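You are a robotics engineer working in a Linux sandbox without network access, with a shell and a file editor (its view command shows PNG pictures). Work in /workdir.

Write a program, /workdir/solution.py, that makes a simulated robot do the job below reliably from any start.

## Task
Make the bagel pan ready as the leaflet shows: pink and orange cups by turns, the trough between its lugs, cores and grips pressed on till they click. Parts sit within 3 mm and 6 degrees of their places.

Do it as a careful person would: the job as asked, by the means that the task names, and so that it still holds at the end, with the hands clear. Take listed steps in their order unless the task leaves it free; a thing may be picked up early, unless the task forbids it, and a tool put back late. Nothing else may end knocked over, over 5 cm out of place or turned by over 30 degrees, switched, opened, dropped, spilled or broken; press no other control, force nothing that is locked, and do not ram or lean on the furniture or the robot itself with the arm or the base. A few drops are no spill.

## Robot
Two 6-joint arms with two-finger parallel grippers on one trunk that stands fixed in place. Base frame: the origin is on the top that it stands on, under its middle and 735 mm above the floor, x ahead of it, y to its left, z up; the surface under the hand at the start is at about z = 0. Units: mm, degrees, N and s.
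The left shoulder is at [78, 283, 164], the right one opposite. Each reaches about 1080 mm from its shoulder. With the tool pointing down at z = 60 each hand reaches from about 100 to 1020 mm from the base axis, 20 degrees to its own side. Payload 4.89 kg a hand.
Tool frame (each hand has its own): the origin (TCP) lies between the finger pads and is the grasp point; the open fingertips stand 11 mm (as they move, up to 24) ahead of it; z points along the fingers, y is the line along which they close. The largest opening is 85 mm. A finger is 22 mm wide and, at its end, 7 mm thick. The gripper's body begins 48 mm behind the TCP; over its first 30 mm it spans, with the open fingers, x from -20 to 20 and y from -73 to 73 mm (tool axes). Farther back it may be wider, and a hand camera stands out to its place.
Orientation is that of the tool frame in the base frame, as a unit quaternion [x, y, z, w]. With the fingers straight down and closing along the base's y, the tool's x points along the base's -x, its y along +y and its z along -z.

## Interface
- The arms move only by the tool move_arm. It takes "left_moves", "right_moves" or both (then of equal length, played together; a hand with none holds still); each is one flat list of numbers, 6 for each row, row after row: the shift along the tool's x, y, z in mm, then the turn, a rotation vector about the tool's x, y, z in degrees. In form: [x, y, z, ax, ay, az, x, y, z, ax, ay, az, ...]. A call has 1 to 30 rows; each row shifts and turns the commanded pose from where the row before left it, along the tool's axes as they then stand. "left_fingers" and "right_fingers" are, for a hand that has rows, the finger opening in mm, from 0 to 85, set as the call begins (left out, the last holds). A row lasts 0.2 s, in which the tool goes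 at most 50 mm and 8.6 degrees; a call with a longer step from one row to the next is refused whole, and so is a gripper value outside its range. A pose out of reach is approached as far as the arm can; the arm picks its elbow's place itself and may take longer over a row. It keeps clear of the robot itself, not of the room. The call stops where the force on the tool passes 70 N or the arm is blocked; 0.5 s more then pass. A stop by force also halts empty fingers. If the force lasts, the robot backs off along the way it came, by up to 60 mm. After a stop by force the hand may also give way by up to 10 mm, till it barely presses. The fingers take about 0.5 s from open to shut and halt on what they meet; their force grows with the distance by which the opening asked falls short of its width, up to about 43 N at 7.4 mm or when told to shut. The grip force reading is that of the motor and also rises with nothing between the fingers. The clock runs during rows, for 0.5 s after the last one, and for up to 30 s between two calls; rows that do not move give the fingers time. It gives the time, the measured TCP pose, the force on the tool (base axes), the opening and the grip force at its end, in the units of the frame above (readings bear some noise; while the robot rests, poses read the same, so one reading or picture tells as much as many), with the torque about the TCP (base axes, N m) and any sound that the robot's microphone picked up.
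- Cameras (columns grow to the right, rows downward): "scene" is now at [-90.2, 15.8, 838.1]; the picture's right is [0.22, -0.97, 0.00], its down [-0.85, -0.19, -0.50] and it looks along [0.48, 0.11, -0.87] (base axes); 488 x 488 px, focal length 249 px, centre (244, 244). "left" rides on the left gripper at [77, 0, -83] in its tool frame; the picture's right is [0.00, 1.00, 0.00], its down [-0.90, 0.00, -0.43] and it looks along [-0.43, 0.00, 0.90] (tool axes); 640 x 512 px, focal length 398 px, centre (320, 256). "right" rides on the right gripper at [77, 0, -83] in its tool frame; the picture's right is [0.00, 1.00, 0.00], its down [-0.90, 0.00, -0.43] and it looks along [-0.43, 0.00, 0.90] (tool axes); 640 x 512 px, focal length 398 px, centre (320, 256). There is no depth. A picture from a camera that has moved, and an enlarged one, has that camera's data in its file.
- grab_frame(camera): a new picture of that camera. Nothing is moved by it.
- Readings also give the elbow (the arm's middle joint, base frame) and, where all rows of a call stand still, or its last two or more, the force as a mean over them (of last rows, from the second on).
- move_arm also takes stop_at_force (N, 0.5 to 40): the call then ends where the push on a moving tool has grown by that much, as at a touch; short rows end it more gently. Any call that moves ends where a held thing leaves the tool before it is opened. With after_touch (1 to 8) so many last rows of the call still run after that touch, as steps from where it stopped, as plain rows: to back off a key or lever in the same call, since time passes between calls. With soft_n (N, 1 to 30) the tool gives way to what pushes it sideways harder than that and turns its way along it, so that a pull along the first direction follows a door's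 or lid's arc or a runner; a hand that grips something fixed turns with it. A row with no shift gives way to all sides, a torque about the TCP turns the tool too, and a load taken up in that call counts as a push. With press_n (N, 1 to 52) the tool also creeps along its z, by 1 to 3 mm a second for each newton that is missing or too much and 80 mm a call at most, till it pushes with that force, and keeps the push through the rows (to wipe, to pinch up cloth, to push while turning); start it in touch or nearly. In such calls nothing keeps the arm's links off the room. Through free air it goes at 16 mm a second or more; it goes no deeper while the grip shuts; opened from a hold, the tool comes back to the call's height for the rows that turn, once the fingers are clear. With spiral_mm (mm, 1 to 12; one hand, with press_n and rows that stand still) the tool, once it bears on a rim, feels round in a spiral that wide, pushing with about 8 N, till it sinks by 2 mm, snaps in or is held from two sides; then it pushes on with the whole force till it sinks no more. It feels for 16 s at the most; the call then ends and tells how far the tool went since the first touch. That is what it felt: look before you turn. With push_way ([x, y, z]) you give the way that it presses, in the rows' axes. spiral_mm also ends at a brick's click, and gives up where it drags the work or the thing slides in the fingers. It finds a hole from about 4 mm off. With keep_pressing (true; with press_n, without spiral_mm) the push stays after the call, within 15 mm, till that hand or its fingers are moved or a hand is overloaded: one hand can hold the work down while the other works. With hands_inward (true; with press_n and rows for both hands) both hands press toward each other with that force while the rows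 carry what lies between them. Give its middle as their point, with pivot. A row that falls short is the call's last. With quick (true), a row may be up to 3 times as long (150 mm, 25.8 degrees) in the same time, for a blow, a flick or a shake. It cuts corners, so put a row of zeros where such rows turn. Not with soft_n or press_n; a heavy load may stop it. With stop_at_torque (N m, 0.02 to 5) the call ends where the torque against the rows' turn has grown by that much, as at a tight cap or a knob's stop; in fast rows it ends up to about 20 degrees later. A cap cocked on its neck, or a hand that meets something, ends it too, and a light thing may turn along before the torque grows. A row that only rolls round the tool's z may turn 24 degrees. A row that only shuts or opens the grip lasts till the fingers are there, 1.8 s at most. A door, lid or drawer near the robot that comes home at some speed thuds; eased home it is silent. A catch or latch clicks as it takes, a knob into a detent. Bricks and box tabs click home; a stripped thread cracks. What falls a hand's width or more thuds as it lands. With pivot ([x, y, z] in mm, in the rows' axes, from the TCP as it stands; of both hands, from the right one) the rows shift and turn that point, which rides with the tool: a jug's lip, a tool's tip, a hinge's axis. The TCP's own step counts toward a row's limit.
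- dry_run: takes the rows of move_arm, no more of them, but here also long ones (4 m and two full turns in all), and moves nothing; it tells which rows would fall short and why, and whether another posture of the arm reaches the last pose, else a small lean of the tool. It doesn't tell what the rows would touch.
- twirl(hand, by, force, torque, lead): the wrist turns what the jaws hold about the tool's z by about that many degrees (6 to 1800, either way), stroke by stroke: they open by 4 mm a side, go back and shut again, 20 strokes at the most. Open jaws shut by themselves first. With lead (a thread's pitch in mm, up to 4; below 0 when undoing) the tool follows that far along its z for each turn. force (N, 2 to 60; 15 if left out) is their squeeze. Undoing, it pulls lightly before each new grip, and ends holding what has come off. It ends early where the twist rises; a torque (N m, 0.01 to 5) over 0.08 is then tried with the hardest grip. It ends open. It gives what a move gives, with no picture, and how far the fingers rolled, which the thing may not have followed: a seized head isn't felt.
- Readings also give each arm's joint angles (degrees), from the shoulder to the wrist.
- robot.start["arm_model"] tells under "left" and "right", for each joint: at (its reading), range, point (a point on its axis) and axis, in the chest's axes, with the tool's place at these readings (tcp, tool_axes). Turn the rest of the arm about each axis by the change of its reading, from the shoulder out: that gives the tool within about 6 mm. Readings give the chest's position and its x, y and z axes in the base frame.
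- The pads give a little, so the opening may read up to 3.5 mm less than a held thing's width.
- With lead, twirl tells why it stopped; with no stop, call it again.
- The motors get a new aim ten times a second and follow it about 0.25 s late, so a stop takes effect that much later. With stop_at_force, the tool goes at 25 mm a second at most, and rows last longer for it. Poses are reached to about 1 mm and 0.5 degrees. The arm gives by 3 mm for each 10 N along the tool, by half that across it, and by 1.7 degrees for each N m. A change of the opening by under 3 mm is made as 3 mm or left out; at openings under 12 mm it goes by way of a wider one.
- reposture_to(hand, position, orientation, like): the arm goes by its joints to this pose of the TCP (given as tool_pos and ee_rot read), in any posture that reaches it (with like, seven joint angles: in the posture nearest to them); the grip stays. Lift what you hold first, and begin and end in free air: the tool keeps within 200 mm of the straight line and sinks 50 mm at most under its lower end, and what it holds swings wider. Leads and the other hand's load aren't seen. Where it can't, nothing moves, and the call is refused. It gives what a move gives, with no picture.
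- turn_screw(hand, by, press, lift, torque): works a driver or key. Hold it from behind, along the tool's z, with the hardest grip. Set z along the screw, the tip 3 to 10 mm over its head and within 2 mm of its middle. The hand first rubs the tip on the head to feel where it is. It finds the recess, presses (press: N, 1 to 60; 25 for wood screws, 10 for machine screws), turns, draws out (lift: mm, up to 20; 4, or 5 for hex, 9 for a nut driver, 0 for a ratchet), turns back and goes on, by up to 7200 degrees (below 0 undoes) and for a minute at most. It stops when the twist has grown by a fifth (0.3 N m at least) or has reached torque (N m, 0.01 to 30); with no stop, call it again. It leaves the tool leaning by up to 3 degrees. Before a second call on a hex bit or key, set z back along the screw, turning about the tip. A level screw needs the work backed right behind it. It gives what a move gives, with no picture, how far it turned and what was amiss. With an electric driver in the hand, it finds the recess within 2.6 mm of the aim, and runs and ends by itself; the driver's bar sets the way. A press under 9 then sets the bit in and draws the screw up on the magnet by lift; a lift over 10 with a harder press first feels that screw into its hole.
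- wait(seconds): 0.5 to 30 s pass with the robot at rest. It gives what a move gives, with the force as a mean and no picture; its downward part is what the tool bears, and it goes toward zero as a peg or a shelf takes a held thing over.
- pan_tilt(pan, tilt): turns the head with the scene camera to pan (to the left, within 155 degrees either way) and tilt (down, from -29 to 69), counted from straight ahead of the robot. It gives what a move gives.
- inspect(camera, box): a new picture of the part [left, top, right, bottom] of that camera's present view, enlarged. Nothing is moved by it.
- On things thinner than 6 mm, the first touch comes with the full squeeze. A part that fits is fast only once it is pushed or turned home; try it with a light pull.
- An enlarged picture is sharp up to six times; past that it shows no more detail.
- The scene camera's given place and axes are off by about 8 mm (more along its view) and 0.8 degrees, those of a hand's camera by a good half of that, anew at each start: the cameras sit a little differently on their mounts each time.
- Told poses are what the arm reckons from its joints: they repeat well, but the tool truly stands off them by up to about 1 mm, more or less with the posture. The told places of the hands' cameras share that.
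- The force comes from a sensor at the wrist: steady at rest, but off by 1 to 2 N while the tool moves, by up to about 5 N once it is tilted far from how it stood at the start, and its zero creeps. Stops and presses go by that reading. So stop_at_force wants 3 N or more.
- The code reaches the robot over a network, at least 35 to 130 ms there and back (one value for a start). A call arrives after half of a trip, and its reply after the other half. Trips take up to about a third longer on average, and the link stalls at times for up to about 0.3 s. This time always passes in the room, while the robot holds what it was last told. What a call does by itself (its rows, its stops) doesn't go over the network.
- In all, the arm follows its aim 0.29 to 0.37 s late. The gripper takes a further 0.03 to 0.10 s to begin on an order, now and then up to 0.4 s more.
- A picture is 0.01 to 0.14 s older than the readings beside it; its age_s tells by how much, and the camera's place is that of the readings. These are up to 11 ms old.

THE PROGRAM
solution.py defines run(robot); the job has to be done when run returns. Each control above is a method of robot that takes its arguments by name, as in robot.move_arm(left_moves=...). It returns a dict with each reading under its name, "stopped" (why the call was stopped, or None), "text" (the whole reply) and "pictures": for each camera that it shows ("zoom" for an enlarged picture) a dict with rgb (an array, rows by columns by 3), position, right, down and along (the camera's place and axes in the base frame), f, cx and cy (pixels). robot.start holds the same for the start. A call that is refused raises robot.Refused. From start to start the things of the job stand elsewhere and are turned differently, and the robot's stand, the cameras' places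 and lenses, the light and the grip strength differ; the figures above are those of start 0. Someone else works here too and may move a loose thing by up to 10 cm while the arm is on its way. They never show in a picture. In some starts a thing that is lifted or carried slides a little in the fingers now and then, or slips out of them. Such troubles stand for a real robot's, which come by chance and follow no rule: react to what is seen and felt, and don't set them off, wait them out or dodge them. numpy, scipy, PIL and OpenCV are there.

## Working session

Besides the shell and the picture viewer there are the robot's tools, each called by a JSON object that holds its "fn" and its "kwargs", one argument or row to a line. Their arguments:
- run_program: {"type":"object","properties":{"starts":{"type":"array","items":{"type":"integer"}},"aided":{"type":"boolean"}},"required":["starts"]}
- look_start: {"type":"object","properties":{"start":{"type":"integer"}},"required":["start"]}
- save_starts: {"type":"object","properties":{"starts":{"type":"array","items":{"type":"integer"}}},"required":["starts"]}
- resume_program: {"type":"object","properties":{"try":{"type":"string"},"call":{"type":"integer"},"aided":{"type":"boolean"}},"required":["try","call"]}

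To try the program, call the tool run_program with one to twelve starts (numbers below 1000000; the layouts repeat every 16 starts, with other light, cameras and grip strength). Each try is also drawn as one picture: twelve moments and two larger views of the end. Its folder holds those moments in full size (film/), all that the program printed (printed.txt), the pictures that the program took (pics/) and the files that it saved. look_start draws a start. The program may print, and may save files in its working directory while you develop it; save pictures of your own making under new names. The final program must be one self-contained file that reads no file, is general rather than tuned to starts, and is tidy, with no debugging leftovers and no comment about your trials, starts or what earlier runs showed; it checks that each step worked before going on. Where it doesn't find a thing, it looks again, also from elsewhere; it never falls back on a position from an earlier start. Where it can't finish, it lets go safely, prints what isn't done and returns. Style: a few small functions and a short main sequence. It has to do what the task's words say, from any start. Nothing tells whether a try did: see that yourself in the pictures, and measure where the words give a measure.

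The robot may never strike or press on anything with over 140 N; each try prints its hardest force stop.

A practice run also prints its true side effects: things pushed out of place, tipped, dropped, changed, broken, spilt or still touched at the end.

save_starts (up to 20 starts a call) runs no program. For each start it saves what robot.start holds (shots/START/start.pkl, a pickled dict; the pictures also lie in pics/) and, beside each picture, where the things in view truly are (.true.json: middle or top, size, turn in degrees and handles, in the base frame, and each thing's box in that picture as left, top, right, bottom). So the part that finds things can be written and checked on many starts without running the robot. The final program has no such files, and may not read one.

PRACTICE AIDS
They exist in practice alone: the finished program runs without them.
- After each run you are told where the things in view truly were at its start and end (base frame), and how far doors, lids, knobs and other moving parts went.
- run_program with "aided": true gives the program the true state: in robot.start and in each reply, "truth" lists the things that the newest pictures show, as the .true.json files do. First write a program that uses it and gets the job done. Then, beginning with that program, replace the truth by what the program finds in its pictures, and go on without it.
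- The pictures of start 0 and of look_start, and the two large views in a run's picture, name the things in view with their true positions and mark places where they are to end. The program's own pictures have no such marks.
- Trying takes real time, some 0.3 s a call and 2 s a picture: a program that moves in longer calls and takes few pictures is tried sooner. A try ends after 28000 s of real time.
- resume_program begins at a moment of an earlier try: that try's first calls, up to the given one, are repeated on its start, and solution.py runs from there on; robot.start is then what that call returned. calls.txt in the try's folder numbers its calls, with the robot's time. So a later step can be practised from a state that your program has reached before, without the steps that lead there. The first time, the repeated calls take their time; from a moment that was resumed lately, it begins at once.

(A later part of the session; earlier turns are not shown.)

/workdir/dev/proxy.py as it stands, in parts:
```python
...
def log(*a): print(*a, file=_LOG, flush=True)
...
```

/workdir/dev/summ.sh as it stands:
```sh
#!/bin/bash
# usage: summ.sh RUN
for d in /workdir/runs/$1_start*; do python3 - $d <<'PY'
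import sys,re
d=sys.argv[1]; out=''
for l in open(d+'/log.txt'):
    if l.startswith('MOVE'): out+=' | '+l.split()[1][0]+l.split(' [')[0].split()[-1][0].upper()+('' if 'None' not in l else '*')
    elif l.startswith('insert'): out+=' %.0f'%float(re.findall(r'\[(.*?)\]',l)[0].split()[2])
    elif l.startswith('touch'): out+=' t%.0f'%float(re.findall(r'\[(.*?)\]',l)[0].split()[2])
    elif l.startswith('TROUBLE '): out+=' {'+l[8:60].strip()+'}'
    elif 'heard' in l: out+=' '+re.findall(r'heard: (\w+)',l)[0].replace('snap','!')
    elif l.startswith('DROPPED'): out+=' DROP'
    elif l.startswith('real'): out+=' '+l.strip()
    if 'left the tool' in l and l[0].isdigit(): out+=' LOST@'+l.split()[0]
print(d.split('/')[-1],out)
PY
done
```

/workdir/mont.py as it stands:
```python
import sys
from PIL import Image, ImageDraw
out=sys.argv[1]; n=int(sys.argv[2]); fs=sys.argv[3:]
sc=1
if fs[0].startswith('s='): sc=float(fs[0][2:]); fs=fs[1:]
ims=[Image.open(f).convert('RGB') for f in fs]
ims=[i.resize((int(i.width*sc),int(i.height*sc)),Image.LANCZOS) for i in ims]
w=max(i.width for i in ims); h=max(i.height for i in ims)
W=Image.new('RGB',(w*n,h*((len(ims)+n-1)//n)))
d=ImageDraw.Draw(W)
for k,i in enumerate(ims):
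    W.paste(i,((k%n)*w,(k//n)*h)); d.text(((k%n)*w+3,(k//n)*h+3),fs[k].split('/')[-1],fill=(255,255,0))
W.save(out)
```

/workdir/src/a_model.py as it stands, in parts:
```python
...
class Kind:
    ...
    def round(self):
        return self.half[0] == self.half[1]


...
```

{"fn": "run_program", "kwargs": {
  "starts": [68,74,72,76,77,78,67,69,75,66],
  "aided": true
}}

```text
start 68: the program ran to its end; ended at 545 s after 360 calls; force stops 0; side effects: none; picture: runs/028_start68/film.png
truly, at the start (base frame, mm): bagel pan middle [322.0, 64.0, 20.0], turned -80.0 degrees; pink ring cup middle [249.0, 292.0, 12.0], turned -89.0 degrees; orange ring cup middle [341.0, 288.0, 12.0], turned -83.0 degrees; pink ring cup middle [398.0, 390.0, 12.0], turned -90.0 degrees; orange ring cup middle [240.0, 388.0, 12.0], turned -102.0 degrees; pink ring cup middle [458.0, 286.0, 12.0], turned -99.0 degrees; orange ring cup middle [567.0, 386.0, 12.0], turned -94.0 degrees; steam trough middle [416.0, -225.0, 12.0], turned -96.0 degrees; centre core middle [361.0, -128.0, 10.0], turned 8.0 degrees; centre core middle [285.0, -153.0, 17.0], turned -59.0 degrees; centre core middle [211.0, -211.0, 17.0], turned -104.0 degrees; centre core middle [341.0, -166.0, 17.0], turned -93.0 degrees; centre core middle [284.0, -212.0, 17.0], turned -116.0 degrees; centre core middle [476.0, -178.0, 17.0], turned -91.0 degrees; handle grip middle [589.0, -175.0, 13.0], turned -115.0 degrees; handle grip middle [488.0, -280.0, 13.0], turned -63.0 degrees
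truly, at the end (base frame, mm): bagel pan middle [322.0, 63.0, 20.0], turned -80.0 degrees; pink ring cup middle [247.0, 139.0, 16.0], turned -101.0 degrees; orange ring cup middle [365.0, 160.0, 16.0], turned -95.0 degrees; pink ring cup middle [280.0, -35.0, 16.0], turned -100.0 degrees; orange ring cup middle [263.0, 52.0, 16.0], turned -118.0 degrees; pink ring cup middle [382.0, 74.0, 16.0], turned -114.0 degrees; orange ring cup middle [397.0, -13.0, 16.0], turned -82.0 degrees; steam trough middle [322.0, 63.0, 16.0], turned -79.0 degrees; centre core middle [247.0, 138.0, 26.0], turned -145.0 degrees; centre core middle [365.0, 160.0, 26.0], turned -58.0 degrees; centre core middle [263.0, 52.0, 26.0], turned -103.0 degrees; centre core middle [381.0, 74.0, 26.0], turned -94.0 degrees; centre core middle [279.0, -35.0, 26.0], turned -118.0 degrees; centre core middle [397.0, -13.0, 26.0], turned -88.0 degrees; handle grip middle [349.0, -81.0, 35.0], turned -80.0 degrees; handle grip middle [296.0, 207.0, 35.0], turned -79.0 degrees

start 74: the program ran to its end; ended at 557 s after 373 calls; force stops 0; side effects: none; picture: runs/028_start74/film.png
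truly, at the start (base frame, mm): bagel pan middle [326.0, 50.0, 20.0], turned -118.0 degrees; pink ring cup middle [240.0, 280.0, 12.0], turned -89.0 degrees; orange ring cup middle [377.0, 279.0, 12.0], turned -94.0 degrees; pink ring cup middle [393.0, 376.0, 12.0], turned -89.0 degrees; orange ring cup middle [254.0, 394.0, 12.0], turned 42.0 degrees; pink ring cup middle [471.0, 290.0, 12.0], turned -87.0 degrees; orange ring cup middle [504.0, 405.0, 12.0], turned -77.0 degrees; steam trough middle [405.0, -227.0, 12.0], turned -91.0 degrees; centre core middle [339.0, -317.0, 10.0], turned -26.0 degrees; handle grip middle [537.0, -209.0, 13.0], turned -110.0 degrees; handle grip middle [411.0, -333.0, 13.0], turned -82.0 degrees; leaflet middle [632.0, 100.0, 133.0], turned -90.0 degrees
truly, at the end (base frame, mm): bagel pan middle [326.0, 51.0, 20.0], turned -119.0 degrees; pink ring cup middle [232.0, 2.0, 16.0], turned -89.0 degrees; orange ring cup middle [337.0, -55.0, 16.0], turned -100.0 degrees; pink ring cup middle [316.0, 156.0, 16.0], turned -89.0 degrees; orange ring cup middle [273.0, 79.0, 16.0], turned 43.0 degrees; pink ring cup middle [379.0, 22.0, 16.0], turned -93.0 degrees; orange ring cup middle [421.0, 99.0, 16.0], turned -80.0 degrees; steam trough middle [327.0, 50.0, 16.0], turned -119.0 degrees; centre core middle [379.0, 22.0, 26.0], turned -104.0 degrees; centre core middle [316.0, 157.0, 26.0], turned -72.0 degrees; centre core middle [274.0, 79.0, 26.0], turned -53.0 degrees; centre core middle [421.0, 99.0, 26.0], turned -112.0 degrees; centre core middle [337.0, -55.0, 26.0], turned -60.0 degrees; handle grip middle [396.0, 179.0, 35.0], turned -119.0 degrees; handle grip middle [256.0, -78.0, 35.0], turned -119.0 degrees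; leaflet middle [632.0, 100.0, 133.0], turned -90.0 degrees

start 72: the program ran to its end; ended at 505 s after 347 calls; force stops 0; side effects: none; picture: runs/028_start72/film.png
truly, at the start (base frame, mm): bagel pan middle [341.0, 11.0, 20.0], turned 90.0 degrees; pink ring cup middle [213.0, 252.0, 12.0], turned -69.0 degrees; orange ring cup middle [373.0, 233.0, 12.0], turned -106.0 degrees; pink ring cup middle [401.0, 325.0, 12.0], turned -92.0 degrees; orange ring cup middle [230.0, 351.0, 12.0], turned -95.0 degrees; pink ring cup middle [497.0, 188.0, 12.0], turned -91.0 degrees; orange ring cup middle [600.0, 314.0, 12.0], turned -56.0 degrees; steam trough middle [429.0, -300.0, 12.0], turned -82.0 degrees; centre core middle [188.0, -147.0, 17.0], turned -85.0 degrees; centre core middle [182.0, -250.0, 17.0], turned -76.0 degrees; centre core middle [170.0, -303.0, 17.0], turned -61.0 degrees; centre core middle [282.0, -219.0, 10.0], turned 42.0 degrees; centre core middle [345.0, -272.0, 17.0], turned -80.0 degrees; centre core middle [232.0, -342.0, 17.0], turned -86.0 degrees; handle grip middle [463.0, -181.0, 13.0], turned -103.0 degrees; handle grip middle [523.0, -263.0, 9.0], turned 170.0 degrees
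truly, at the end (base frame, mm): bagel pan middle [341.0, 11.0, 20.0], turned 90.0 degrees; pink ring cup middle [280.0, -77.0, 16.0], turned -51.0 degrees; orange ring cup middle [401.0, -78.0, 16.0], turned -118.0 degrees; pink ring cup middle [282.0, 99.0, 16.0], turned -95.0 degrees; orange ring cup middle [281.0, 11.0, 16.0], turned -68.0 degrees; pink ring cup middle [401.0, 10.0, 16.0], turned -94.0 degrees; orange ring cup middle [402.0, 98.0, 16.0], turned -58.0 degrees; steam trough middle [340.0, 11.0, 16.0], turned -90.0 degrees; centre core middle [401.0, 10.0, 26.0], turned -81.0 degrees; centre core middle [400.0, -78.0, 26.0], turned -86.0 degrees; centre core middle [281.0, 11.0, 26.0], turned -79.0 degrees; centre core middle [245.0, -107.0, 18.0], turned -144.0 degrees; centre core middle [401.0, 98.0, 26.0], turned -74.0 degrees; centre core middle [281.0, 99.0, 26.0], turned -90.0 degrees; handle grip middle [463.0, -181.0, 13.0], turned -103.0 degrees; handle grip middle [523.0, -263.0, 9.0], turned 170.0 degrees
Stopped: no core is where a hand can take it. Not fitted: 1 x core, 2 x grip.

start 76: the program ran to its end; ended at 784 s after 547 calls; force stops 0; side effects: none; picture: runs/028_start76/film.png
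truly, at the start (base frame, mm): bagel pan middle [215.0, 83.0, 20.0], turned -88.0 degrees; orange ring cup middle [218.0, 286.0, 12.0], turned -99.0 degrees; pink ring cup middle [302.0, 395.0, 12.0], turned -98.0 degrees; orange ring cup middle [191.0, 392.0, 12.0], turned -105.0 degrees; pink ring cup middle [348.0, 293.0, 12.0], turned -89.0 degrees; orange ring cup middle [396.0, 433.0, 12.0], turned 160.0 degrees; steam trough middle [315.0, -203.0, 12.0], turned -96.0 degrees; centre core middle [131.0, -167.0, 10.0], turned -53.0 degrees; centre core middle [139.0, -252.0, 10.0], turned -116.0 degrees; centre core middle [213.0, -232.0, 17.0], turned -115.0 degrees; centre core middle [325.0, -114.0, 17.0], turned -95.0 degrees; centre core middle [195.0, -176.0, 17.0], turned -80.0 degrees; centre core middle [244.0, -329.0, 17.0], turned -115.0 degrees; handle grip middle [481.0, -168.0, 13.0], turned -114.0 degrees; handle grip middle [397.0, -216.0, 13.0], turned -98.0 degrees; leaflet middle [516.0, 116.0, 133.0], turned -89.0 degrees
truly, at the end (base frame, mm): bagel pan middle [215.0, 83.0, 20.0], turned -88.0 degrees; pink ring cup middle [152.0, 168.0, 16.0], turned -67.0 degrees; orange ring cup middle [272.0, 173.0, 16.0], turned -10.0 degrees; pink ring cup middle [159.0, -8.0, 16.0], turned -82.0 degrees; orange ring cup middle [155.0, 80.0, 16.0], turned -102.0 degrees; pink ring cup middle [275.0, 85.0, 16.0], turned -82.0 degrees; orange ring cup middle [279.0, -3.0, 16.0], turned 138.0 degrees; steam trough middle [215.0, 82.0, 16.0], turned -88.0 degrees; centre core middle [155.0, 80.0, 26.0], turned 130.0 degrees; centre core middle [151.0, 168.0, 26.0], turned 161.0 degrees; centre core middle [275.0, 85.0, 26.0], turned -120.0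 degrees; centre core middle [159.0, -8.0, 26.0], turned -62.0 degrees; centre core middle [279.0, -3.0, 26.0], turned -80.0 degrees; centre core middle [271.0, 173.0, 26.0], turned -115.0 degrees; handle grip middle [221.0, -64.0, 35.0], turned -88.0 degrees; handle grip middle [209.0, 229.0, 35.0], turned 92.0 degrees

start 77: the program ran to its end; ended at 534 s after 355 calls; force stops 0; side effects: none; picture: runs/028_start77/film.png
truly, at the start (base frame, mm): bagel pan middle [322.0, 104.0, 20.0], turned 54.0 degrees; orange ring cup middle [345.0, 342.0, 12.0], turned -94.0 degrees; pink ring cup middle [390.0, 442.0, 12.0], turned -82.0 degrees; pink ring cup middle [467.0, 336.0, 12.0], turned -88.0 degrees; orange ring cup middle [579.0, 430.0, 12.0], turned -123.0 degrees; steam trough middle [416.0, -164.0, 12.0], turned -110.0 degrees; centre core middle [165.0, -119.0, 17.0], turned -58.0 degrees; centre core middle [288.0, -217.0, 17.0], turned -107.0 degrees; centre core middle [247.0, -164.0, 10.0], turned 12.0 degrees; handle grip middle [501.0, -155.0, 13.0], turned -99.0 degrees; handle grip middle [444.0, -272.0, 13.0], turned -111.0 degrees; leaflet middle [634.0, 108.0, 133.0], turned -94.0 degrees
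truly, at the end (base frame, mm): bagel pan middle [321.0, 103.0, 20.0], turned 54.0 degrees; pink ring cup middle [221.0, 66.0, 16.0], turned -90.0 degrees; orange ring cup middle [319.0, -4.0, 16.0], turned -110.0 degrees; pink ring cup middle [324.0, 209.0, 16.0], turned -97.0 degrees; orange ring cup middle [272.0, 138.0, 16.0], turned -79.0 degrees; pink ring cup middle [370.0, 68.0, 16.0], turned -101.0 degrees; orange ring cup middle [421.0, 139.0, 16.0], turned -140.0 degrees; steam trough middle [322.0, 103.0, 16.0], turned -126.0 degrees; centre core middle [324.0, 209.0, 26.0], turned -156.0 degrees; centre core middle [421.0, 139.0, 26.0], turned -67.0 degrees; handle grip middle [407.0, 222.0, 35.0], turned 54.0 degrees; handle grip middle [236.0, -16.0, 35.0], turned -125.0 degrees; leaflet middle [634.0, 108.0, 133.0], turned -94.0 degrees

start 78: the program ran to its end; ended at 573 s after 385 calls; force stops 0; side effects: none; picture: runs/028_start78/film.png
truly, at the start (base frame, mm): bagel pan middle [330.0, -56.0, 20.0], turned -124.0 degrees; pink ring cup middle [275.0, 175.0, 12.0], turned -93.0 degrees; orange ring cup middle [356.0, 173.0, 12.0], turned 91.0 degrees; pink ring cup middle [406.0, 304.0, 12.0], turned -83.0 degrees; orange ring cup middle [184.0, 223.0, 12.0], turned -109.0 degrees; pink ring cup middle [467.0, 187.0, 12.0], turned -83.0 degrees; orange ring cup middle [550.0, 293.0, 12.0], turned -120.0 degrees; steam trough middle [420.0, -344.0, 12.0], turned -92.0 degrees; centre core middle [217.0, -277.0, 17.0], turned -129.0 degrees; centre core middle [270.0, -275.0, 17.0], turned -121.0 degrees; centre core middle [313.0, -274.0, 17.0], turned -56.0 degrees; centre core middle [341.0, -334.0,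 17.0], turned -72.0 degrees; handle grip middle [499.0, -284.0, 13.0], turned -95.0 degrees; handle grip middle [502.0, -380.0, 9.0], turned -146.0 degrees; leaflet middle [623.0, -21.0, 133.0], turned -91.0 degrees
truly, at the end (base frame, mm): bagel pan middle [330.0, -56.0, 20.0], turned -124.0 degrees; pink ring cup middle [231.0, -95.0, 16.0], turned -108.0 degrees; orange ring cup middle [331.0, -162.0, 16.0], turned 79.0 degrees; pink ring cup middle [330.0, 51.0, 16.0], turned -95.0 degrees; orange ring cup middle [281.0, -22.0, 16.0], turned -104.0 degrees; pink ring cup middle [381.0, -89.0, 16.0], turned -96.0 degrees; orange ring cup middle [430.0, -16.0, 16.0], turned -100.0 degrees; steam trough middle [331.0, -56.0, 16.0], turned -124.0 degrees; centre core middle [329.0, 51.0, 26.0], turned -128.0 degrees; centre core middle [232.0, -95.0, 26.0], turned -128.0 degrees; centre core middle [331.0, -162.0, 26.0], turned -129.0 degrees; centre core middle [380.0, -89.0, 26.0], turned -60.0 degrees; centre core middle [429.0, -16.0, 26.0], turned -75.0 degrees; centre core middle [281.0, -22.0, 26.0], turned -94.0 degrees; handle grip middle [412.0, 66.0, 35.0], turned -124.0 degrees; handle grip middle [249.0, -177.0, 35.0], turned 56.0 degrees

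start 67: the program ran to its end; ended at 756 s after 520 calls; force stops 0; side effects: none; picture: runs/028_start67/film.png
truly, at the start (base frame, mm): bagel pan middle [238.0, 3.0, 20.0], turned -88.0 degrees; pink ring cup middle [57.0, 247.0, 12.0], turned -102.0 degrees; orange ring cup middle [175.0, 230.0, 12.0], turned 22.0 degrees; pink ring cup middle [250.0, 325.0, 12.0], turned -99.0 degrees; orange ring cup middle [153.0, 329.0, 12.0], turned -85.0 degrees; pink ring cup middle [318.0, 221.0, 12.0], turned -100.0 degrees; orange ring cup middle [376.0, 344.0, 12.0], turned -101.0 degrees; steam trough middle [264.0, -281.0, 12.0], turned -97.0 degrees; centre core middle [-4.0, -84.0, 10.0], turned 80.0 degrees; centre core middle [41.0, -167.0, 10.0], turned 170.0 degrees; centre core middle [100.0, -231.0, 17.0], turned -129.0 degrees; centre core middle [148.0, -262.0, 17.0], turned -102.0 degrees; handle grip middle [268.0, -181.0, 13.0], turned -106.0 degrees; handle grip middle [442.0, -213.0, 13.0], turned -58.0 degrees; leaflet middle [469.0, 42.0, 133.0], turned -90.0 degrees
truly, at the end (base frame, mm): bagel pan middle [239.0, 3.0, 20.0], turned -88.0 degrees; pink ring cup middle [175.0, 89.0, 16.0], turned -55.0 degrees; orange ring cup middle [295.0, 94.0, 16.0], turned 66.0 degrees; pink ring cup middle [182.0, -87.0, 16.0], turned -88.0 degrees; orange ring cup middle [179.0, 1.0, 16.0], turned -70.0 degrees; pink ring cup middle [299.0, 6.0, 16.0], turned -105.0 degrees; orange ring cup middle [302.0, -82.0, 16.0], turned -112.0 degrees; steam trough middle [239.0, 3.0, 16.0], turned -88.0 degrees; centre core middle [179.0, 1.0, 26.0], turned 101.0 degrees; centre core middle [295.0, 94.0, 26.0], turned -44.0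 degrees; centre core middle [175.0, 89.0, 26.0], turned 107.0 degrees; centre core middle [302.0, -82.0, 26.0], turned -147.0 degrees; centre core middle [299.0, 6.0, 26.0], turned -114.0 degrees; centre core middle [182.0, -87.0, 26.0], turned 112.0 degrees; handle grip middle [233.0, 150.0, 35.0], turned -88.0 degrees; handle grip middle [244.0, -143.0, 35.0], turned 92.0 degrees

start 69: the program ran to its end; ended at 528 s after 366 calls; force stops 0; side effects: none; picture: runs/028_start69/film.png
truly, at the start (base frame, mm): bagel pan middle [277.0, -45.0, 20.0], turned -86.0 degrees; pink ring cup middle [198.0, 171.0, 12.0], turned -63.0 degrees; orange ring cup middle [334.0, 187.0, 12.0], turned -101.0 degrees; pink ring cup middle [354.0, 304.0, 12.0], turned -72.0 degrees; orange ring cup middle [257.0, 305.0, 12.0], turned -115.0 degrees; pink ring cup middle [425.0, 184.0, 12.0], turned 73.0 degrees; orange ring cup middle [453.0, 291.0, 12.0], turned -71.0 degrees; steam trough middle [367.0, -366.0, 12.0], turned -72.0 degrees; centre core middle [352.0, -253.0, 10.0], turned 76.0 degrees; handle grip middle [479.0, -296.0, 13.0], turned -96.0 degrees; handle grip middle [479.0, -363.0, 13.0], turned -116.0 degrees; leaflet middle [592.0, -27.0, 133.0], turned -89.0 degrees
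truly, at the end (base frame, mm): bagel pan middle [277.0, -45.0, 20.0], turned -86.0 degrees; pink ring cup middle [210.0, 39.0, 16.0], turned -76.0 degrees; orange ring cup middle [331.0, 48.0, 16.0], turned -86.0 degrees; pink ring cup middle [224.0, -137.0, 16.0], turned -73.0 degrees; orange ring cup middle [217.0, -49.0, 16.0], turned -144.0 degrees; pink ring cup middle [337.0, -40.0, 16.0], turned 71.0 degrees; orange ring cup middle [344.0, -128.0, 16.0], turned -77.0 degrees; steam trough middle [278.0, -45.0, 16.0], turned -86.0 degrees; centre core middle [344.0, -128.0, 26.0], turned -75.0 degrees; centre core middle [211.0, 39.0, 26.0], turned -72.0 degrees; handle grip middle [288.0, -191.0, 35.0], turned -86.0 degrees; handle grip middle [266.0, 102.0, 35.0], turned -86.0 degrees

start 75: the program ran to its end; ended at 666 s after 562 calls; force stops 0; side effects: none; picture: runs/028_start75/film.png
truly, at the start (base frame, mm): bagel pan middle [200.0, -46.0, 20.0], turned -90.0 degrees; pink ring cup middle [172.0, 178.0, 12.0], turned -114.0 degrees; orange ring cup middle [259.0, 179.0, 12.0], turned -90.0 degrees; pink ring cup middle [289.0, 284.0, 12.0], turned -97.0 degrees; orange ring cup middle [190.0, 305.0, 12.0], turned -65.0 degrees; pink ring cup middle [365.0, 113.0, 12.0], turned -68.0 degrees; orange ring cup middle [380.0, 325.0, 12.0], turned -70.0 degrees; steam trough middle [298.0, -355.0, 12.0], turned -96.0 degrees; centre core middle [69.0, -202.0, 10.0], turned -94.0 degrees; centre core middle [53.0, -273.0, 17.0], turned -112.0 degrees; handle grip middle [415.0, -285.0, 9.0], turned 16.0 degrees; handle grip middle [357.0, -225.0, 13.0], turned -89.0 degrees; leaflet middle [542.0, -5.0, 133.0],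 turned -89.0 degrees
truly, at the end (base frame, mm): bagel pan middle [200.0, -45.0, 20.0], turned -90.0 degrees; pink ring cup middle [139.0, 42.0, 16.0], turned -119.0 degrees; orange ring cup middle [259.0, 43.0, 16.0], turned -66.0 degrees; pink ring cup middle [141.0, -134.0, 16.0], turned -84.0 degrees; orange ring cup middle [140.0, -46.0, 16.0], turned -64.0 degrees; pink ring cup middle [260.0, -45.0, 16.0], turned -64.0 degrees; orange ring cup middle [261.0, -133.0, 16.0], turned -100.0 degrees; steam trough middle [201.0, -45.0, 16.0], turned -90.0 degrees; centre core middle [261.0, -133.0, 26.0], turned -113.0 degrees; handle grip middle [199.0, 101.0, 35.0], turned 90.0 degrees; handle grip middle [201.0, -192.0, 35.0], turned -90.0 degrees

start 66: the program ran to its end; ended at 624 s after 414 calls; force stops 0; side effects: none; picture: runs/028_start66/film.png
truly, at the start (base frame, mm): bagel pan middle [235.0, 30.0, 20.0], turned 12.0 degrees; pink ring cup middle [180.0, 229.0, 12.0], turned -83.0 degrees; orange ring cup middle [328.0, 239.0, 12.0], turned -94.0 degrees; pink ring cup middle [358.0, 345.0, 12.0], turned -87.0 degrees; orange ring cup middle [241.0, 367.0, 12.0], turned -101.0 degrees; pink ring cup middle [437.0, 224.0, 12.0], turned -85.0 degrees; orange ring cup middle [525.0, 277.0, 12.0], turned -104.0 degrees; steam trough middle [379.0, -269.0, 12.0], turned -90.0 degrees; handle grip middle [440.0, -208.0, 9.0], turned 161.0 degrees; handle grip middle [536.0, -299.0, 13.0], turned -91.0 degrees; leaflet middle [586.0, 0.0, 133.0], turned -90.0 degrees
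truly, at the end (base frame, mm): bagel pan middle [236.0, 30.0, 20.0], turned 12.0 degrees; pink ring cup middle [137.0, 70.0, 16.0], turned -93.0 degrees; orange ring cup middle [223.0, 89.0, 16.0], turned -18.0 degrees; pink ring cup middle [248.0, -29.0, 16.0], turned -135.0 degrees; orange ring cup middle [162.0, -47.0, 16.0], turned -148.0 degrees; pink ring cup middle [309.0, 107.0, 16.0], turned -141.0 degrees; orange ring cup middle [334.0, -11.0, 16.0], turned -132.0 degrees; steam trough middle [236.0, 30.0, 16.0], turned -168.0 degrees; centre core middle [248.0, -29.0, 26.0], turned -89.0 degrees; centre core middle [223.0, 89.0, 26.0], turned -101.0 degrees; centre core middle [137.0, 70.0, 26.0], turned 112.0 degrees; centre core middle [309.0, 107.0, 26.0], turned -103.0 degrees; centre core middle [334.0, -11.0, 26.0], turned -103.0 degrees; centre core middle [162.0, -47.0, 26.0], turned -149.0 degrees; handle grip middle [92.0, 0.0, 35.0], turned -168.0 degrees; handle grip middle [379.0, 60.0, 35.0], turned -168.0 degrees
```

```bash
cd /workdir; dev/summ.sh 028; cat dev/lg.sh
```

```text
028_start66  | tR -0 | pL 18 | pL 18 | pL 17 | oL 17 | oL 17 | oL 18 | cR {the core is not where it was} | cR {the core is not where it was} | cR ! -0 | cR ! -0 | cR ! -0 | cR ! -0 | cR ! 0 | cR* | cR ! -1 | gR ! -1 | gR* | gL* | gR* | gL ! -0 real 903 cpu 44
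028_start67  | tR {the trough is not where it was} | tR -0 | pL 18 | pL 17 | pL 18 | oL 18 | oL 17 | oL 25 25 26 24 24 25 {the orange cup does not go onto its seat} | oL 17 | cR ! 0 | cR ! -0 | cR* | cR ! -0 | cR* | cR ! 0 | cR* | cR* | cR ! 0 | cR* | cR* | cR ! 0 | gR ! 0 | gR ! -0 real 972 cpu 53
028_start68  | tR -0 | pL 18 | pL 18 | pL 18 | oL 17 | oL 18 | oL 17 | cR ! 0 | cR ! 0 | cR ! 0 | cR ! -1 | cR 12 ! -0 | cL* | cR ! 0 | gR ! -0 | gR ! -0 real 780 cpu 35
028_start69  | tR -0 | pL 17 | pL 17 | pL 17 | oL 17 | oL {the fingers did not get hold of the orange cup} | oL 17 | oL 17 | cR ! 0 | cR ! 0 | cR ! -0 | cR ! 0 | cR ! -0 | cR* | cR ! 0 | gR ! 0 | gR ! -0 real 792 cpu 35
028_start72  | tR 0 | pL {the pink cup has slid in the fingers, or something i} | pL 18 | pL 18 | pL 17 | oL 17 | oL 18 | oL 17 | cR ! 0 | cR ! 0 | cR ! 0 | cR ! -0 | cR ! 0 | cL* LOST@317 {stopped in row 25 (left hand): the held thing left t} {no core is where a hand can take it} {no core is where a hand can take it} {no core is where a hand can take it} {no core is where a hand can take it} {no core is where a hand can take it} {no core is where a hand can take it} {no core is where a hand can take it} real 729 cpu 42
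028_start74  | tR 0 | pL {the fingers did not get hold of the pink cup} | pL 18 | pL 17 | pL 17 | oL 18 | oL 17 | oL 17 | cR ! 0 | cR ! -0 | cR ! -0 | cR ! 0 | cR ! 0 | cR* {the core is not where it was} | cR* | cR ! 0 | gR ! 0 | gR ! -0 real 832 cpu 37
028_start75  | tR 7 0 | pL 19 | pL 17 | pL 18 | oL 17 | oL 18 | oL 17 | cR ! -0 | cR ! 0 | cR ! 0 | cR ! -0 | cR* | cR* | cR ! -0 {no core is where a hand can take it} | cR* | cR* | cR ! 0 | gR ! 0 | gL* | gR ! 0 real 986 cpu 55
028_start76  | tR 7 0 | pL 19 | pL 18 | pL 25 26 26 25 24 26 LOST@167 {the pink cup does not go onto its seat} | pL* | pL 18 | oL 19 | oL 18 | oL 17 | cR ! 0 | cR ! 0 | cR ! 0 | cR* {the core has to be taken another way} | cR* {the core is not where it was} | cR* {the core has to be taken another way} | cR* {the core has to be taken another way} | cR* {the core has to be taken another way} | cR ! 1 | cR* | cR* | cR ! 0 | cR* | cR* | cL 12 12 13 ! -0 | gR ! -0 | gL ! -0 real 1011 cpu 56
028_start77  | tR 0 | pL 19 | pL 18 | pL 18 | oL 17 | oL 17 | oL 18 | cR ! 0 | cR ! 0 | cR ! 0 | cR ! 0 | cR ! 0 | cR* | cR ! 0 | gR ! 0 | gR ! -0 real 764 cpu 34
028_start78  | tR 0 | pL 18 | pL 18 | pL 17 | oL 17 | oL 18 | oL 16 | cR ! 4 | cR ! -3 | cR ! 0 | cR ! 0 | cR ! 0 | cR ! -0 | gR ! 0 | gR* | gR* LOST@334 {a part could not be carried to its place} | gR* | gR ! 0 real 779 cpu 36
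#!/bin/bash
# lg.sh RUN_START FROM TO
awk -v a=$2 -v b=$3 '$1 ~ /^[0-9]+$/ {n=$1} n>=a && n<=b' /workdir/runs/$1/log.txt | sed -E "s/ +/ /g; s/\[ /[/g; s/np.float64//g; s/; the commanded pose.*//; s/the force on the tool changed by as much as was asked/touch/; s/\((left|right) hand\)//; s/'(left|right)_fingers'/f/; s/'stop_at_force'/stop/" | cut -c1-${4:-170}
```

```bash
cd /workdir && dev/lg.sh 028_start72 300 345 220
```

```text
300 t449.1 right n19 {stop: 8} [288.0, 14.6, 47.3] F [0.5, -0.3, 2.1] w 18.4 36.9 stopped in row 18 : touch
301 t451.3 right n9 {stop: 22} [288.2, 14.7, 46.0] F [0.4, -0.2, 1.5] w 18.4 36.5 heard: snap stopped in row 8 : touch
insert core (0, 0) [0.2 0.09 0. 0.06 0.44] True
302 t452.8 right n3 {f: 26.0} [288.2, 13.7, 46.1] F [0.4, -0.2, 0.9] w 26.0 0.1
303 t454.3 right n4 {} [287.5, 14.3, 91.5] F [0.6, -0.6, 0.5] w 26.0 0.0
304 t456.1 right n3 {f: 85.0} [287.3, 14.4, 91.3] F [0.3, -0.7, 0.1] w 85.2 0.1
305 look right [287.99 14.58 91.64 27.46 30.27] centre core [281.0, 11.0, 26.0] yaw -79.0 tilt 0 rel [-26.46 0.1 60.13]
307 t460.1 right n13 {f: 85.0} [367.5, -370.6, 300.8] F [0.2, 0.5, 0.6] w 85.2 0.0
309 t464.9 left n20 {f: 30.0} [287.2, -213.5, 82.4] F [-0.2, 0.6, 0.0] w 30.0 0.0
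MOVE core left [282.41 -218.99 9.5 41.4 90. ] [288.46 -213.66 29.4 -138.6 -30. ] -> [170. -100. 17. -105. 0.] [175.15 -80.77 25.07 75. 60. ] None 89
310 look left [288.08 -213.61 83.1 -138.63 -29.95] centre core [282.0, -219.0, 10.0] yaw 42.0 tilt 90 rel [29.46 0.82 66.56]
311 t466.4 left n2 {} [287.3, -213.4, 82.4] F [-0.3, 0.7, 0.3] w 30.0 0.2
312 t469.6 left n12 {stop: 7} [286.8, -213.1, 29.7] F [0.0, 0.0, 0.2] w 30.0 0.0
313 t471.1 left n3 {f: 0.0} [286.8, -213.1, 29.6] F [-0.5, 0.3, 0.4] w 16.4 36.7
314 t472.4 left n3 {f: 0.0} [286.8, -213.1, 29.6] F [-0.2, 0.0, 0.2] w 16.4 36.6
315 t474.0 left n4 {} [286.9, -213.1, 83.6] F [-0.5, 0.3, -0.8] w 16.4 36.7
317 t479.6 left n30 {} [202.7, -108.7, 89.6] F [-0.3, 1.0, 0.6] w 0.0 28.0 stopped in row 25 : the held thing left the tool
TROUBLE stopped in row 25 : the held thing left the tool
318 t480.7 left n2 {} [202.7, -108.6, 89.5] F [-0.3, 1.0, 0.9] w 0.0 28.5
319 t482.3 left n3 {f: 26.0} [202.7, -108.6, 89.5] F [-0.5, 1.0, 0.8] w 26.0 0.0
320 t483.4 left n2 {} [202.7, -108.6, 89.5] F [-0.5, 0.8, 0.6] w 26.0 0.1
321 t485.1 left n3 {f: 85.0} [202.7, -108.6, 89.5] F [-0.6, 0.9, 0.6] w 85.2 0.1
322 look left [202.7 -108.65 89.55 20.84 38.64] centre core [245.0, -107.0, 18.0] yaw -144.0 tilt 120 rel [-75.98 -13.7 30.72]
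324 t487.9 left n8 {f: 85.0} [410.5, 11.7, 180.3] F [-1.0, 1.1, 0.4] w 85.2 0.0
325 look left [410.74 11.08 180.03 -0.03 25.02] centre core [401.0, 10.0, 26.0] yaw -81.0 tilt 0 rel [-56.78 -1.65 143.79]
refind [340.22 10.83 0. -0.5 0. ] True
seated trough [-0.63 0.49 0. 0.19 0. ] 0.96 0.0
seated pink cup [-0.65 -0.76 0. 0.1 0. ] 0.97 0.0
TROUBLE no core is where a hand can take it
327 t489.9 left n2 {f: 85.0} [409.5, 11.1, 179.4] F [-0.6, 0.9, 0.6] w 85.2 0.0
328 look left [409.77 10.91 179.76 0. 25.02] centre core [401.0, 10.0, 26.0] yaw -81.0 tilt 0 rel [-57.3 -1.1 142.55]
refind [340.29 10.49 0. -0.45 0. ] True
seated trough [-0.6 0.48 0. 0.07 0. ] 0.96 0.0
seated pink cup [-0.74 -0.7 0. -0.89 0. ] 0.97 0.0
TROUBLE no core is where a hand can take it
330 t492.0 left n2 {f: 85.0} [409.5, 10.2, 180.1] F [-0.6, 1.1, 0.4] w 85.2 0.0
331 look left [409.82 10.4 179.97 -0. 25.02] centre core [401.0, 10.0, 26.0] yaw -81.0 tilt 0 rel [-57.6 -0.2 143.18]
refind [340.21 10.6 0. -0.47 0. ] True
seated trough [-0.67 0.44 0. 0.13 0. ] 0.96 0.0
seated pink cup [-0.74 -0.65 0. 0.67 0. ] 0.97 0.0
TROUBLE no core is where a hand can take it
333 t494.0 left n2 {f: 85.0} [409.5, 10.3, 180.1] F [-0.7, 1.1, 0.6] w 85.2 0.1
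334 look left [409.76 10.51 179.97 0. 25.02] centre core [401.0, 10.0, 26.0] yaw -81.0 tilt 0 rel [-57.6 -0.3 143.18]
refind [340.2 10.69 0. -0.46 0. ] True
seated trough [-0.65 0.43 0. 0.09 0. ] 0.96 0.0
seated pink cup [-0.77 -0.64 0. 0.78 0. ] 0.97 0.0
TROUBLE no core is where a hand can take it
336 t496.0 left n2 {f: 85.0} [410.5, 10.4, 180.3] F [-0.7, 1.1, 0.3] w 85.2 0.2
337 look left [410.05 10.6 180.03 0. 25.02] centre core [401.0, 10.0, 26.0] yaw -81.0 tilt 0 rel [-56.78 -0.4 143.79]
refind [340.04 10.61 0. -0.48 0. ] True
seated trough [-0.58 0.46 0. 0.11 0. ] 0.96 0.0
seated pink cup [-0.72 -0.74 0. 0.49 0. ] 0.97 0.0
TROUBLE no core is where a hand can take it
339 t498.0 left n2 {f: 85.0} [409.5, 11.2, 179.4] F [-0.6, 0.8, 0.5] w 85.2 0.3
340 look left [409.64 10.78 179.76 0. 25.02] centre core [401.0, 10.0, 26.0] yaw -81.0 tilt 0 rel [-57.3 -1.2 142.55]
refind [340.08 10.88 0. -0.45 0. ] True
seated trough [-0.65 0.55 0. 0.16 0. ] 0.96 0.0
seated pink cup [-0.78 -0.71 0. -0.47 0. ] 0.97 0.0
TROUBLE no core is where a hand can take it
342 t500.1 left n2 {f: 85.0} [409.5, 11.2, 179.4] F [-0.5, 1.0, 0.5] w 85.2 0.1
343 look left [409.67 10.98 179.76 0. 25.02] centre core [401.0, 10.0, 26.0] yaw -81.0 tilt 0 rel [-57.3 -1.2 142.55]
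refind [340.09 10.9 0. -0.47 0. ] True
seated trough [-0.67 0.56 0. 0.17 0. ] 0.96 0.0
seated pink cup [-0.78 -0.73 0. -0.07 0. ] 0.97 0.0
TROUBLE no core is where a hand can take it
345 t503.9 left n11 {f: 85.0} [369.3, 370.0, 299.6] F [0.2, -0.4, -0.2] w 85.2 0.1
```

```bash
cd /workdir && dev/lg.sh 028_start76 125 200 200
```

```text
125 t177.5 left n12 {f: 74.0} [124.1, 300.8, 80.7] F [0.2, -1.5, 0.4] w 74.1 0.1
MOVE pink cup left [121.19 305.82 12. -0.73 0. ] [124.12 300.74 27.98 -60. 40. ] -> [152.52 168.29 16. 30. 0. ] [157.63 165.42 31.98 -29.27 40. ] (-60, 88, 4.0, 0) 65
126 look left [124.11 300.76 81.6 -59.99 39.98] pink ring cup [122.0, 306.0, 12.0] yaw -87.0 tilt 0 rel [-39.82 0.89 56.25]
127 t179.0 left n2 {} [124.9, 299.8, 81.4] F [0.2, -1.1, -0.8] w 74.1 0.1
128 t182.1 left n12 {stop: 7} [124.6, 300.3, 27.5] F [-0.2, -0.3, -0.5] w 74.1 0.0
129 t183.6 left n3 {f: 0.0} [125.4, 298.7, 30.4] F [0.1, -5.5, 10.4] w 41.4 35.7
130 t184.9 left n3 {f: 0.0} [125.4, 298.9, 30.4] F [0.0, -4.6, 10.1] w 41.0 36.0
131 t186.4 left n4 {} [124.4, 301.2, 84.0] F [0.2, -1.0, -0.8] w 41.0 35.5
133 t188.4 left n6 {} [158.5, 164.9, 84.2] F [0.4, -0.5, -1.4] w 41.0 35.6
134 look left [158.85 164.73 84.34 -29.31 40.03] pink ring cup [156.0, 165.0, 68.0] yaw -59.0 tilt 34 rel [-8.73 -1.1 13.83]
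135 t190.7 left n6 {stop: 7} [158.4, 164.9, 59.8] F [0.4, -0.7, -0.7] w 41.0 35.6
136 t191.7 left n22 {stop: 3} [158.5, 164.9, 59.6] F [-0.2, -1.0, 0.0] w 41.0 35.4 stopped in row 2 : touch
insert pink cup (0, 0) [-0.5 0.25 25.2 -0.08 -0.22] False
137 t193.0 left n3 {} [158.4, 165.1, 84.0] F [0.0, -1.0, -1.0] w 41.0 35.0
139 t194.2 left n2 {} [159.4, 165.1, 83.9] F [-0.2, -1.3, -2.1] w 41.0 35.1
140 look left [159.12 164.79 84.25 -29.31 40. ] pink ring cup [157.0, 165.0, 68.0] yaw -59.0 tilt 34 rel [-8.66 -1.24 13.5 ]
141 t196.5 left n6 {stop: 7} [159.3, 164.5, 60.0] F [-0.6, -0.6, 2.4] w 41.0 35.7
142 t197.6 left n22 {stop: 3} [159.1, 164.6, 59.9] F [-0.4, -0.3, 0.0] w 41.0 35.5 stopped in row 3 : touch
insert pink cup (0, 0) [0.1 -0.05 25.5 -0.16 -0.01] False
143 t198.9 left n3 {} [159.4, 164.4, 84.5] F [0.1, -0.8, -2.2] w 41.0 35.5
145 t200.1 left n2 {} [159.5, 164.4, 84.4] F [-0.1, -0.9, -1.8] w 41.0 35.0
146 look left [159.15 164.58 84.4 -29.16 39.98] pink ring cup [157.0, 165.0, 68.0] yaw -59.0 tilt 34 rel [-8.63 -0.64 14.17]
147 t202.6 left n7 {stop: 7} [159.8, 165.3, 60.0] F [0.1, -0.1, 0.1] w 41.0 35.7
148 t203.6 left n22 {stop: 3} [159.7, 165.3, 59.9] F [-0.1, -0.4, 0.4] w 41.0 36.0 stopped in row 2 : touch
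insert pink cup (1.3, 0) [0.7 0.65 25.5 0.36 -0.06] False
149 t204.9 left n3 {} [160.0, 165.4, 84.5] F [-0.6, -1.5, -1.2] w 41.0 35.3
151 t206.1 left n2 {} [159.0, 165.0, 84.3] F [0.5, -0.8, -2.0] w 41.0 35.7
152 look left [159. 164.76 84.37 -29.28 40.09] pink ring cup [157.0, 166.0, 68.0] yaw -59.0 tilt 34 rel [-8.84 -0.17 13.88]
153 t208.6 left n7 {stop: 7} [158.1, 164.5, 59.6] F [0.2, 0.0, -0.9] w 41.0 35.4
154 t209.6 left n22 {stop: 3} [158.1, 164.5, 59.4] F [-0.1, -0.1, -0.1] w 41.0 35.7 stopped in row 2 : touch
insert pink cup (-1.3, 0) [-0.9 -0.15 25. -0.09 -0.32] False
155 t210.9 left n3 {} [157.9, 164.5, 84.5] F [0.3, -0.7, -1.7] w 41.0 35.2
157 t212.1 left n2 {} [159.1, 164.7, 84.3] F [0.5, -0.6, -1.8] w 41.0 34.7
158 look left [159.03 164.67 84.37 -29.31 40.03] pink ring cup [157.0, 165.0, 68.0] yaw -59.0 tilt 34 rel [-8.99 -0.73 13.74]
159 t214.6 left n7 {stop: 7} [158.0, 165.5, 59.4] F [0.2, -0.5, -0.5] w 41.0 35.1
160 t215.7 left n22 {stop: 3} [157.9, 165.5, 58.9] F [-0.3, -0.5, -0.3] w 41.0 35.5 stopped in row 3 : touch
insert pink cup (0, 1.3) [-1.1 0.85 24.5 -0.15 0.09] False
161 t217.0 left n3 {} [158.1, 165.4, 84.3] F [-0.1, -0.8, -2.5] w 41.0 35.3
163 t218.2 left n2 {} [158.8, 164.4, 84.3] F [-0.3, -0.7, -1.7] w 41.0 35.4
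164 look left [158.94 164.58 84.37 -29.28 40.13] pink ring cup [157.0, 165.0, 68.0] yaw -59.0 tilt 34 rel [-9.15 -0.41 13.61]
165 t220.7 left n7 {stop: 7} [159.1, 163.3, 60.4] F [-0.9, 0.1, 1.7] w 41.0 36.1
166 t221.7 left n22 {stop: 3} [159.1, 163.5, 60.4] F [-1.4, -0.2, 0.7] w 41.0 35.1 stopped in row 2 : touch
insert pink cup (0, -1.3) [0.1 -1.15 26. -0.14 -0.05] False
167 t223.0 left n3 {} [159.7, 163.6, 84.1] F [-0.1, -0.3, -2.2] w 0.0 21.6 stopped in row 3 : the held thing left the tool
TROUBLE the pink cup does not go onto its seat
168 t224.1 left n2 {} [159.8, 163.5, 84.1] F [-0.1, -0.4, -1.9] w 0.0 22.5
169 t226.0 left n3 {f: 70.0} [159.8, 163.5, 84.0] F [-0.1, -0.3, -2.2] w 70.3 0.1
170 t227.1 left n2 {} [159.8, 163.5, 84.0] F [0.0, -0.4, -2.0] w 70.3 0.0
171 t228.6 left n3 {f: 85.0} [159.8, 163.5, 85.1] F [-0.3, -0.2, -1.7] w 85.1 0.0
172 look left [159.75 163.55 84.28 -29.28 39.97] pink ring cup [148.0, 151.0, 27.0] yaw -52.0 tilt 40 rel [-34.15 -16.5 47.25]
174 t231.0 left n6 {f: 85.0} [285.8, 82.5, 180.0] F [-0.4, -1.2, -0.7] w 85.1 0.0
175 look left [285.55 82.57 179.94 -0.09 25.02] pink ring cup [276.0, 85.0, 16.0] yaw -82.0 tilt 0 rel [-60.61 1.63 152.72]
refind [215.82 82.68 0. 2.2 0. ] True
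seated trough [0.29 -0.62 0. 0.15 0. ] 0.98 0.0
seated pink cup [0.81 0.33 0. -0.15 0. ] 1.0 0.0
seated pink cup [-0.47 -0.45 0. 0.26 0. ] 0.99 0.0
177 t234.1 left n8 {f: 85.0} [212.6, 217.0, 229.7] F [-0.6, -1.5, -1.1] w 85.1 0.1
178 look left [213.06 217.06 229.57 45.05 24.94] pink ring cup [148.0, 151.0, 27.0] yaw -52.0 tilt 40 rel [-1.15 -0.47 222.74]
180 t236.1 left n4 {f: 85.0} [188.9, 193.4, 140.3] F [-0.1, -0.5, -1.4] w 85.1 0.0
181 look left [189.36 193.62 140.26 45.04 24.92] pink ring cup [148.0, 151.0, 27.0] yaw -52.0 tilt 40 rel [6.06 -0.98 127.55]
183 t239.3 left n6 {f: 74.0} [145.8, 147.7, 91.5] F [-0.4, -0.3, -0.8] w 74.5 0.0
MOVE pink cup left [144.77 148.05 19. 3.78 180. ] [146.3 148.46 36.98 15. 10. ] -> [320. 325. 12. 0. 180.] [321.55 325.31 29.98 11.22 10. ] None 37
184 t240.4 left n2 {} [145.8, 148.8, 90.7] F [0.3, -0.5, -1.1] w 74.5 0.0
185 t243.5 left n12 {stop: 7} [146.7, 148.6, 37.5] F [0.1, -0.3, -0.3] w 74.5 0.1
186 t245.0 left n3 {f: 0.0} [146.8, 148.9, 38.4] F [-1.2, 1.5, 3.3] w 39.9 36.8
187 t246.3 left n3 {f: 0.0} [146.8, 149.0, 38.4] F [-1.5, 1.6, 3.3] w 39.5 35.4
188 t247.8 left n4 {} [146.1, 148.9, 92.7] F [-0.3, -0.7, -1.1] w 39.5 35.2
190 t250.2 left n8 {} [322.6, 326.1, 84.7] F [-1.1, -1.6, -0.8] w 39.5 35.2
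191 look left [322.29 325.63 85.19 11.28 10.02] pink ring cup [323.0, 330.0, 73.0] yaw -54.0 tilt 39 rel [-3.19 3.8 11.3 ]
192 t255.1 left n21 {stop: 4} [322.9, 325.8, 34.2] F [0.4, -0.5, -0.1] w 39.5 35.4 stopped in row 19 : touch
193 t256.6 left n3 {f: 70.0} [321.9, 325.7, 34.3] F [-0.7, -0.2, -0.9] w 70.3 0.8
194 t258.1 left n4 {} [322.3, 325.3, 85.5] F [-0.2, -0.8, -2.2] w 70.3 0.0
195 t259.6 left n3 {f: 85.0} [322.3, 325.3, 85.5] F [-0.3, -0.7, -2.3] w 85.1 0.2
196 look left [322.72 325.65 85.43 11.45 9.93] pink ring cup [329.0, 334.0, 12.0] yaw -50.0 tilt 0 rel [-20.81 6.8 71.02]
198 t261.7 left n3 {f: 74.0} [332.0, 333.8, 84.0] F [-0.6, -1.4, -1.3] w 74.5 0.0
MOVE pink cup left [330.33 333.73 12. 0.36 0. ] [331.91 333.73 29.98 -0. 10. ] -> [152.49 168.32 16. -15. 0. ] [154.02 167.9 33.98 -15.36 10. ] (-60, 88, 4.0, 0) 12
199 look left [331.94 333.75 83.98 -0.07 10. ] pink ring cup [329.0, 334.0, 12.0] yaw -50.0 tilt 0 rel [-9.53 0.07 71.43]
200 t263.3 left n2 {} [331.2, 333.6, 84.0] F [-0.9, -1.3, -1.3] w 74.5 0.0
```

```bash
cd /workdir && python3 mont.py pics/a.png 2 runs/028_start72/p310.png runs/028_start72/p322.png runs/028_start72/p325.png runs/028_start72/p343.png; for r in 023 026 027 028; do for d in runs/${r}_start*; do python3 - $d <<'EOF'
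import sys,re
d=sys.argv[1]; cur=None
for l in open(d+'/log.txt'):
    if l.startswith('MOVE'):
        cur=None
        if 'cup' in l and 'None' not in l:
            a=re.findall(r'\[(.*?)\]',l); cur=float(a[1].split()[4])
    elif l.startswith('insert') and cur is not None:
        print(int(cur), round(float(re.findall(r'\[(.*?)\]',l)[0].split()[2]))); cur=None
EOF
done; done | sort -n | uniq -c
```

```text
      1 0 -4
      1 0 -5
      1 0 12
     65 0 17
     44 0 18
      5 0 19
      1 0 40
      1 0 50
      1 0 51
     11 10 17
      9 10 18
      1 10 19
      1 20 16
     12 20 17
     16 20 18
     11 30 17
      6 30 18
      3 40 17
      1 40 18
      1 40 23
      1 40 24
      2 40 25
```

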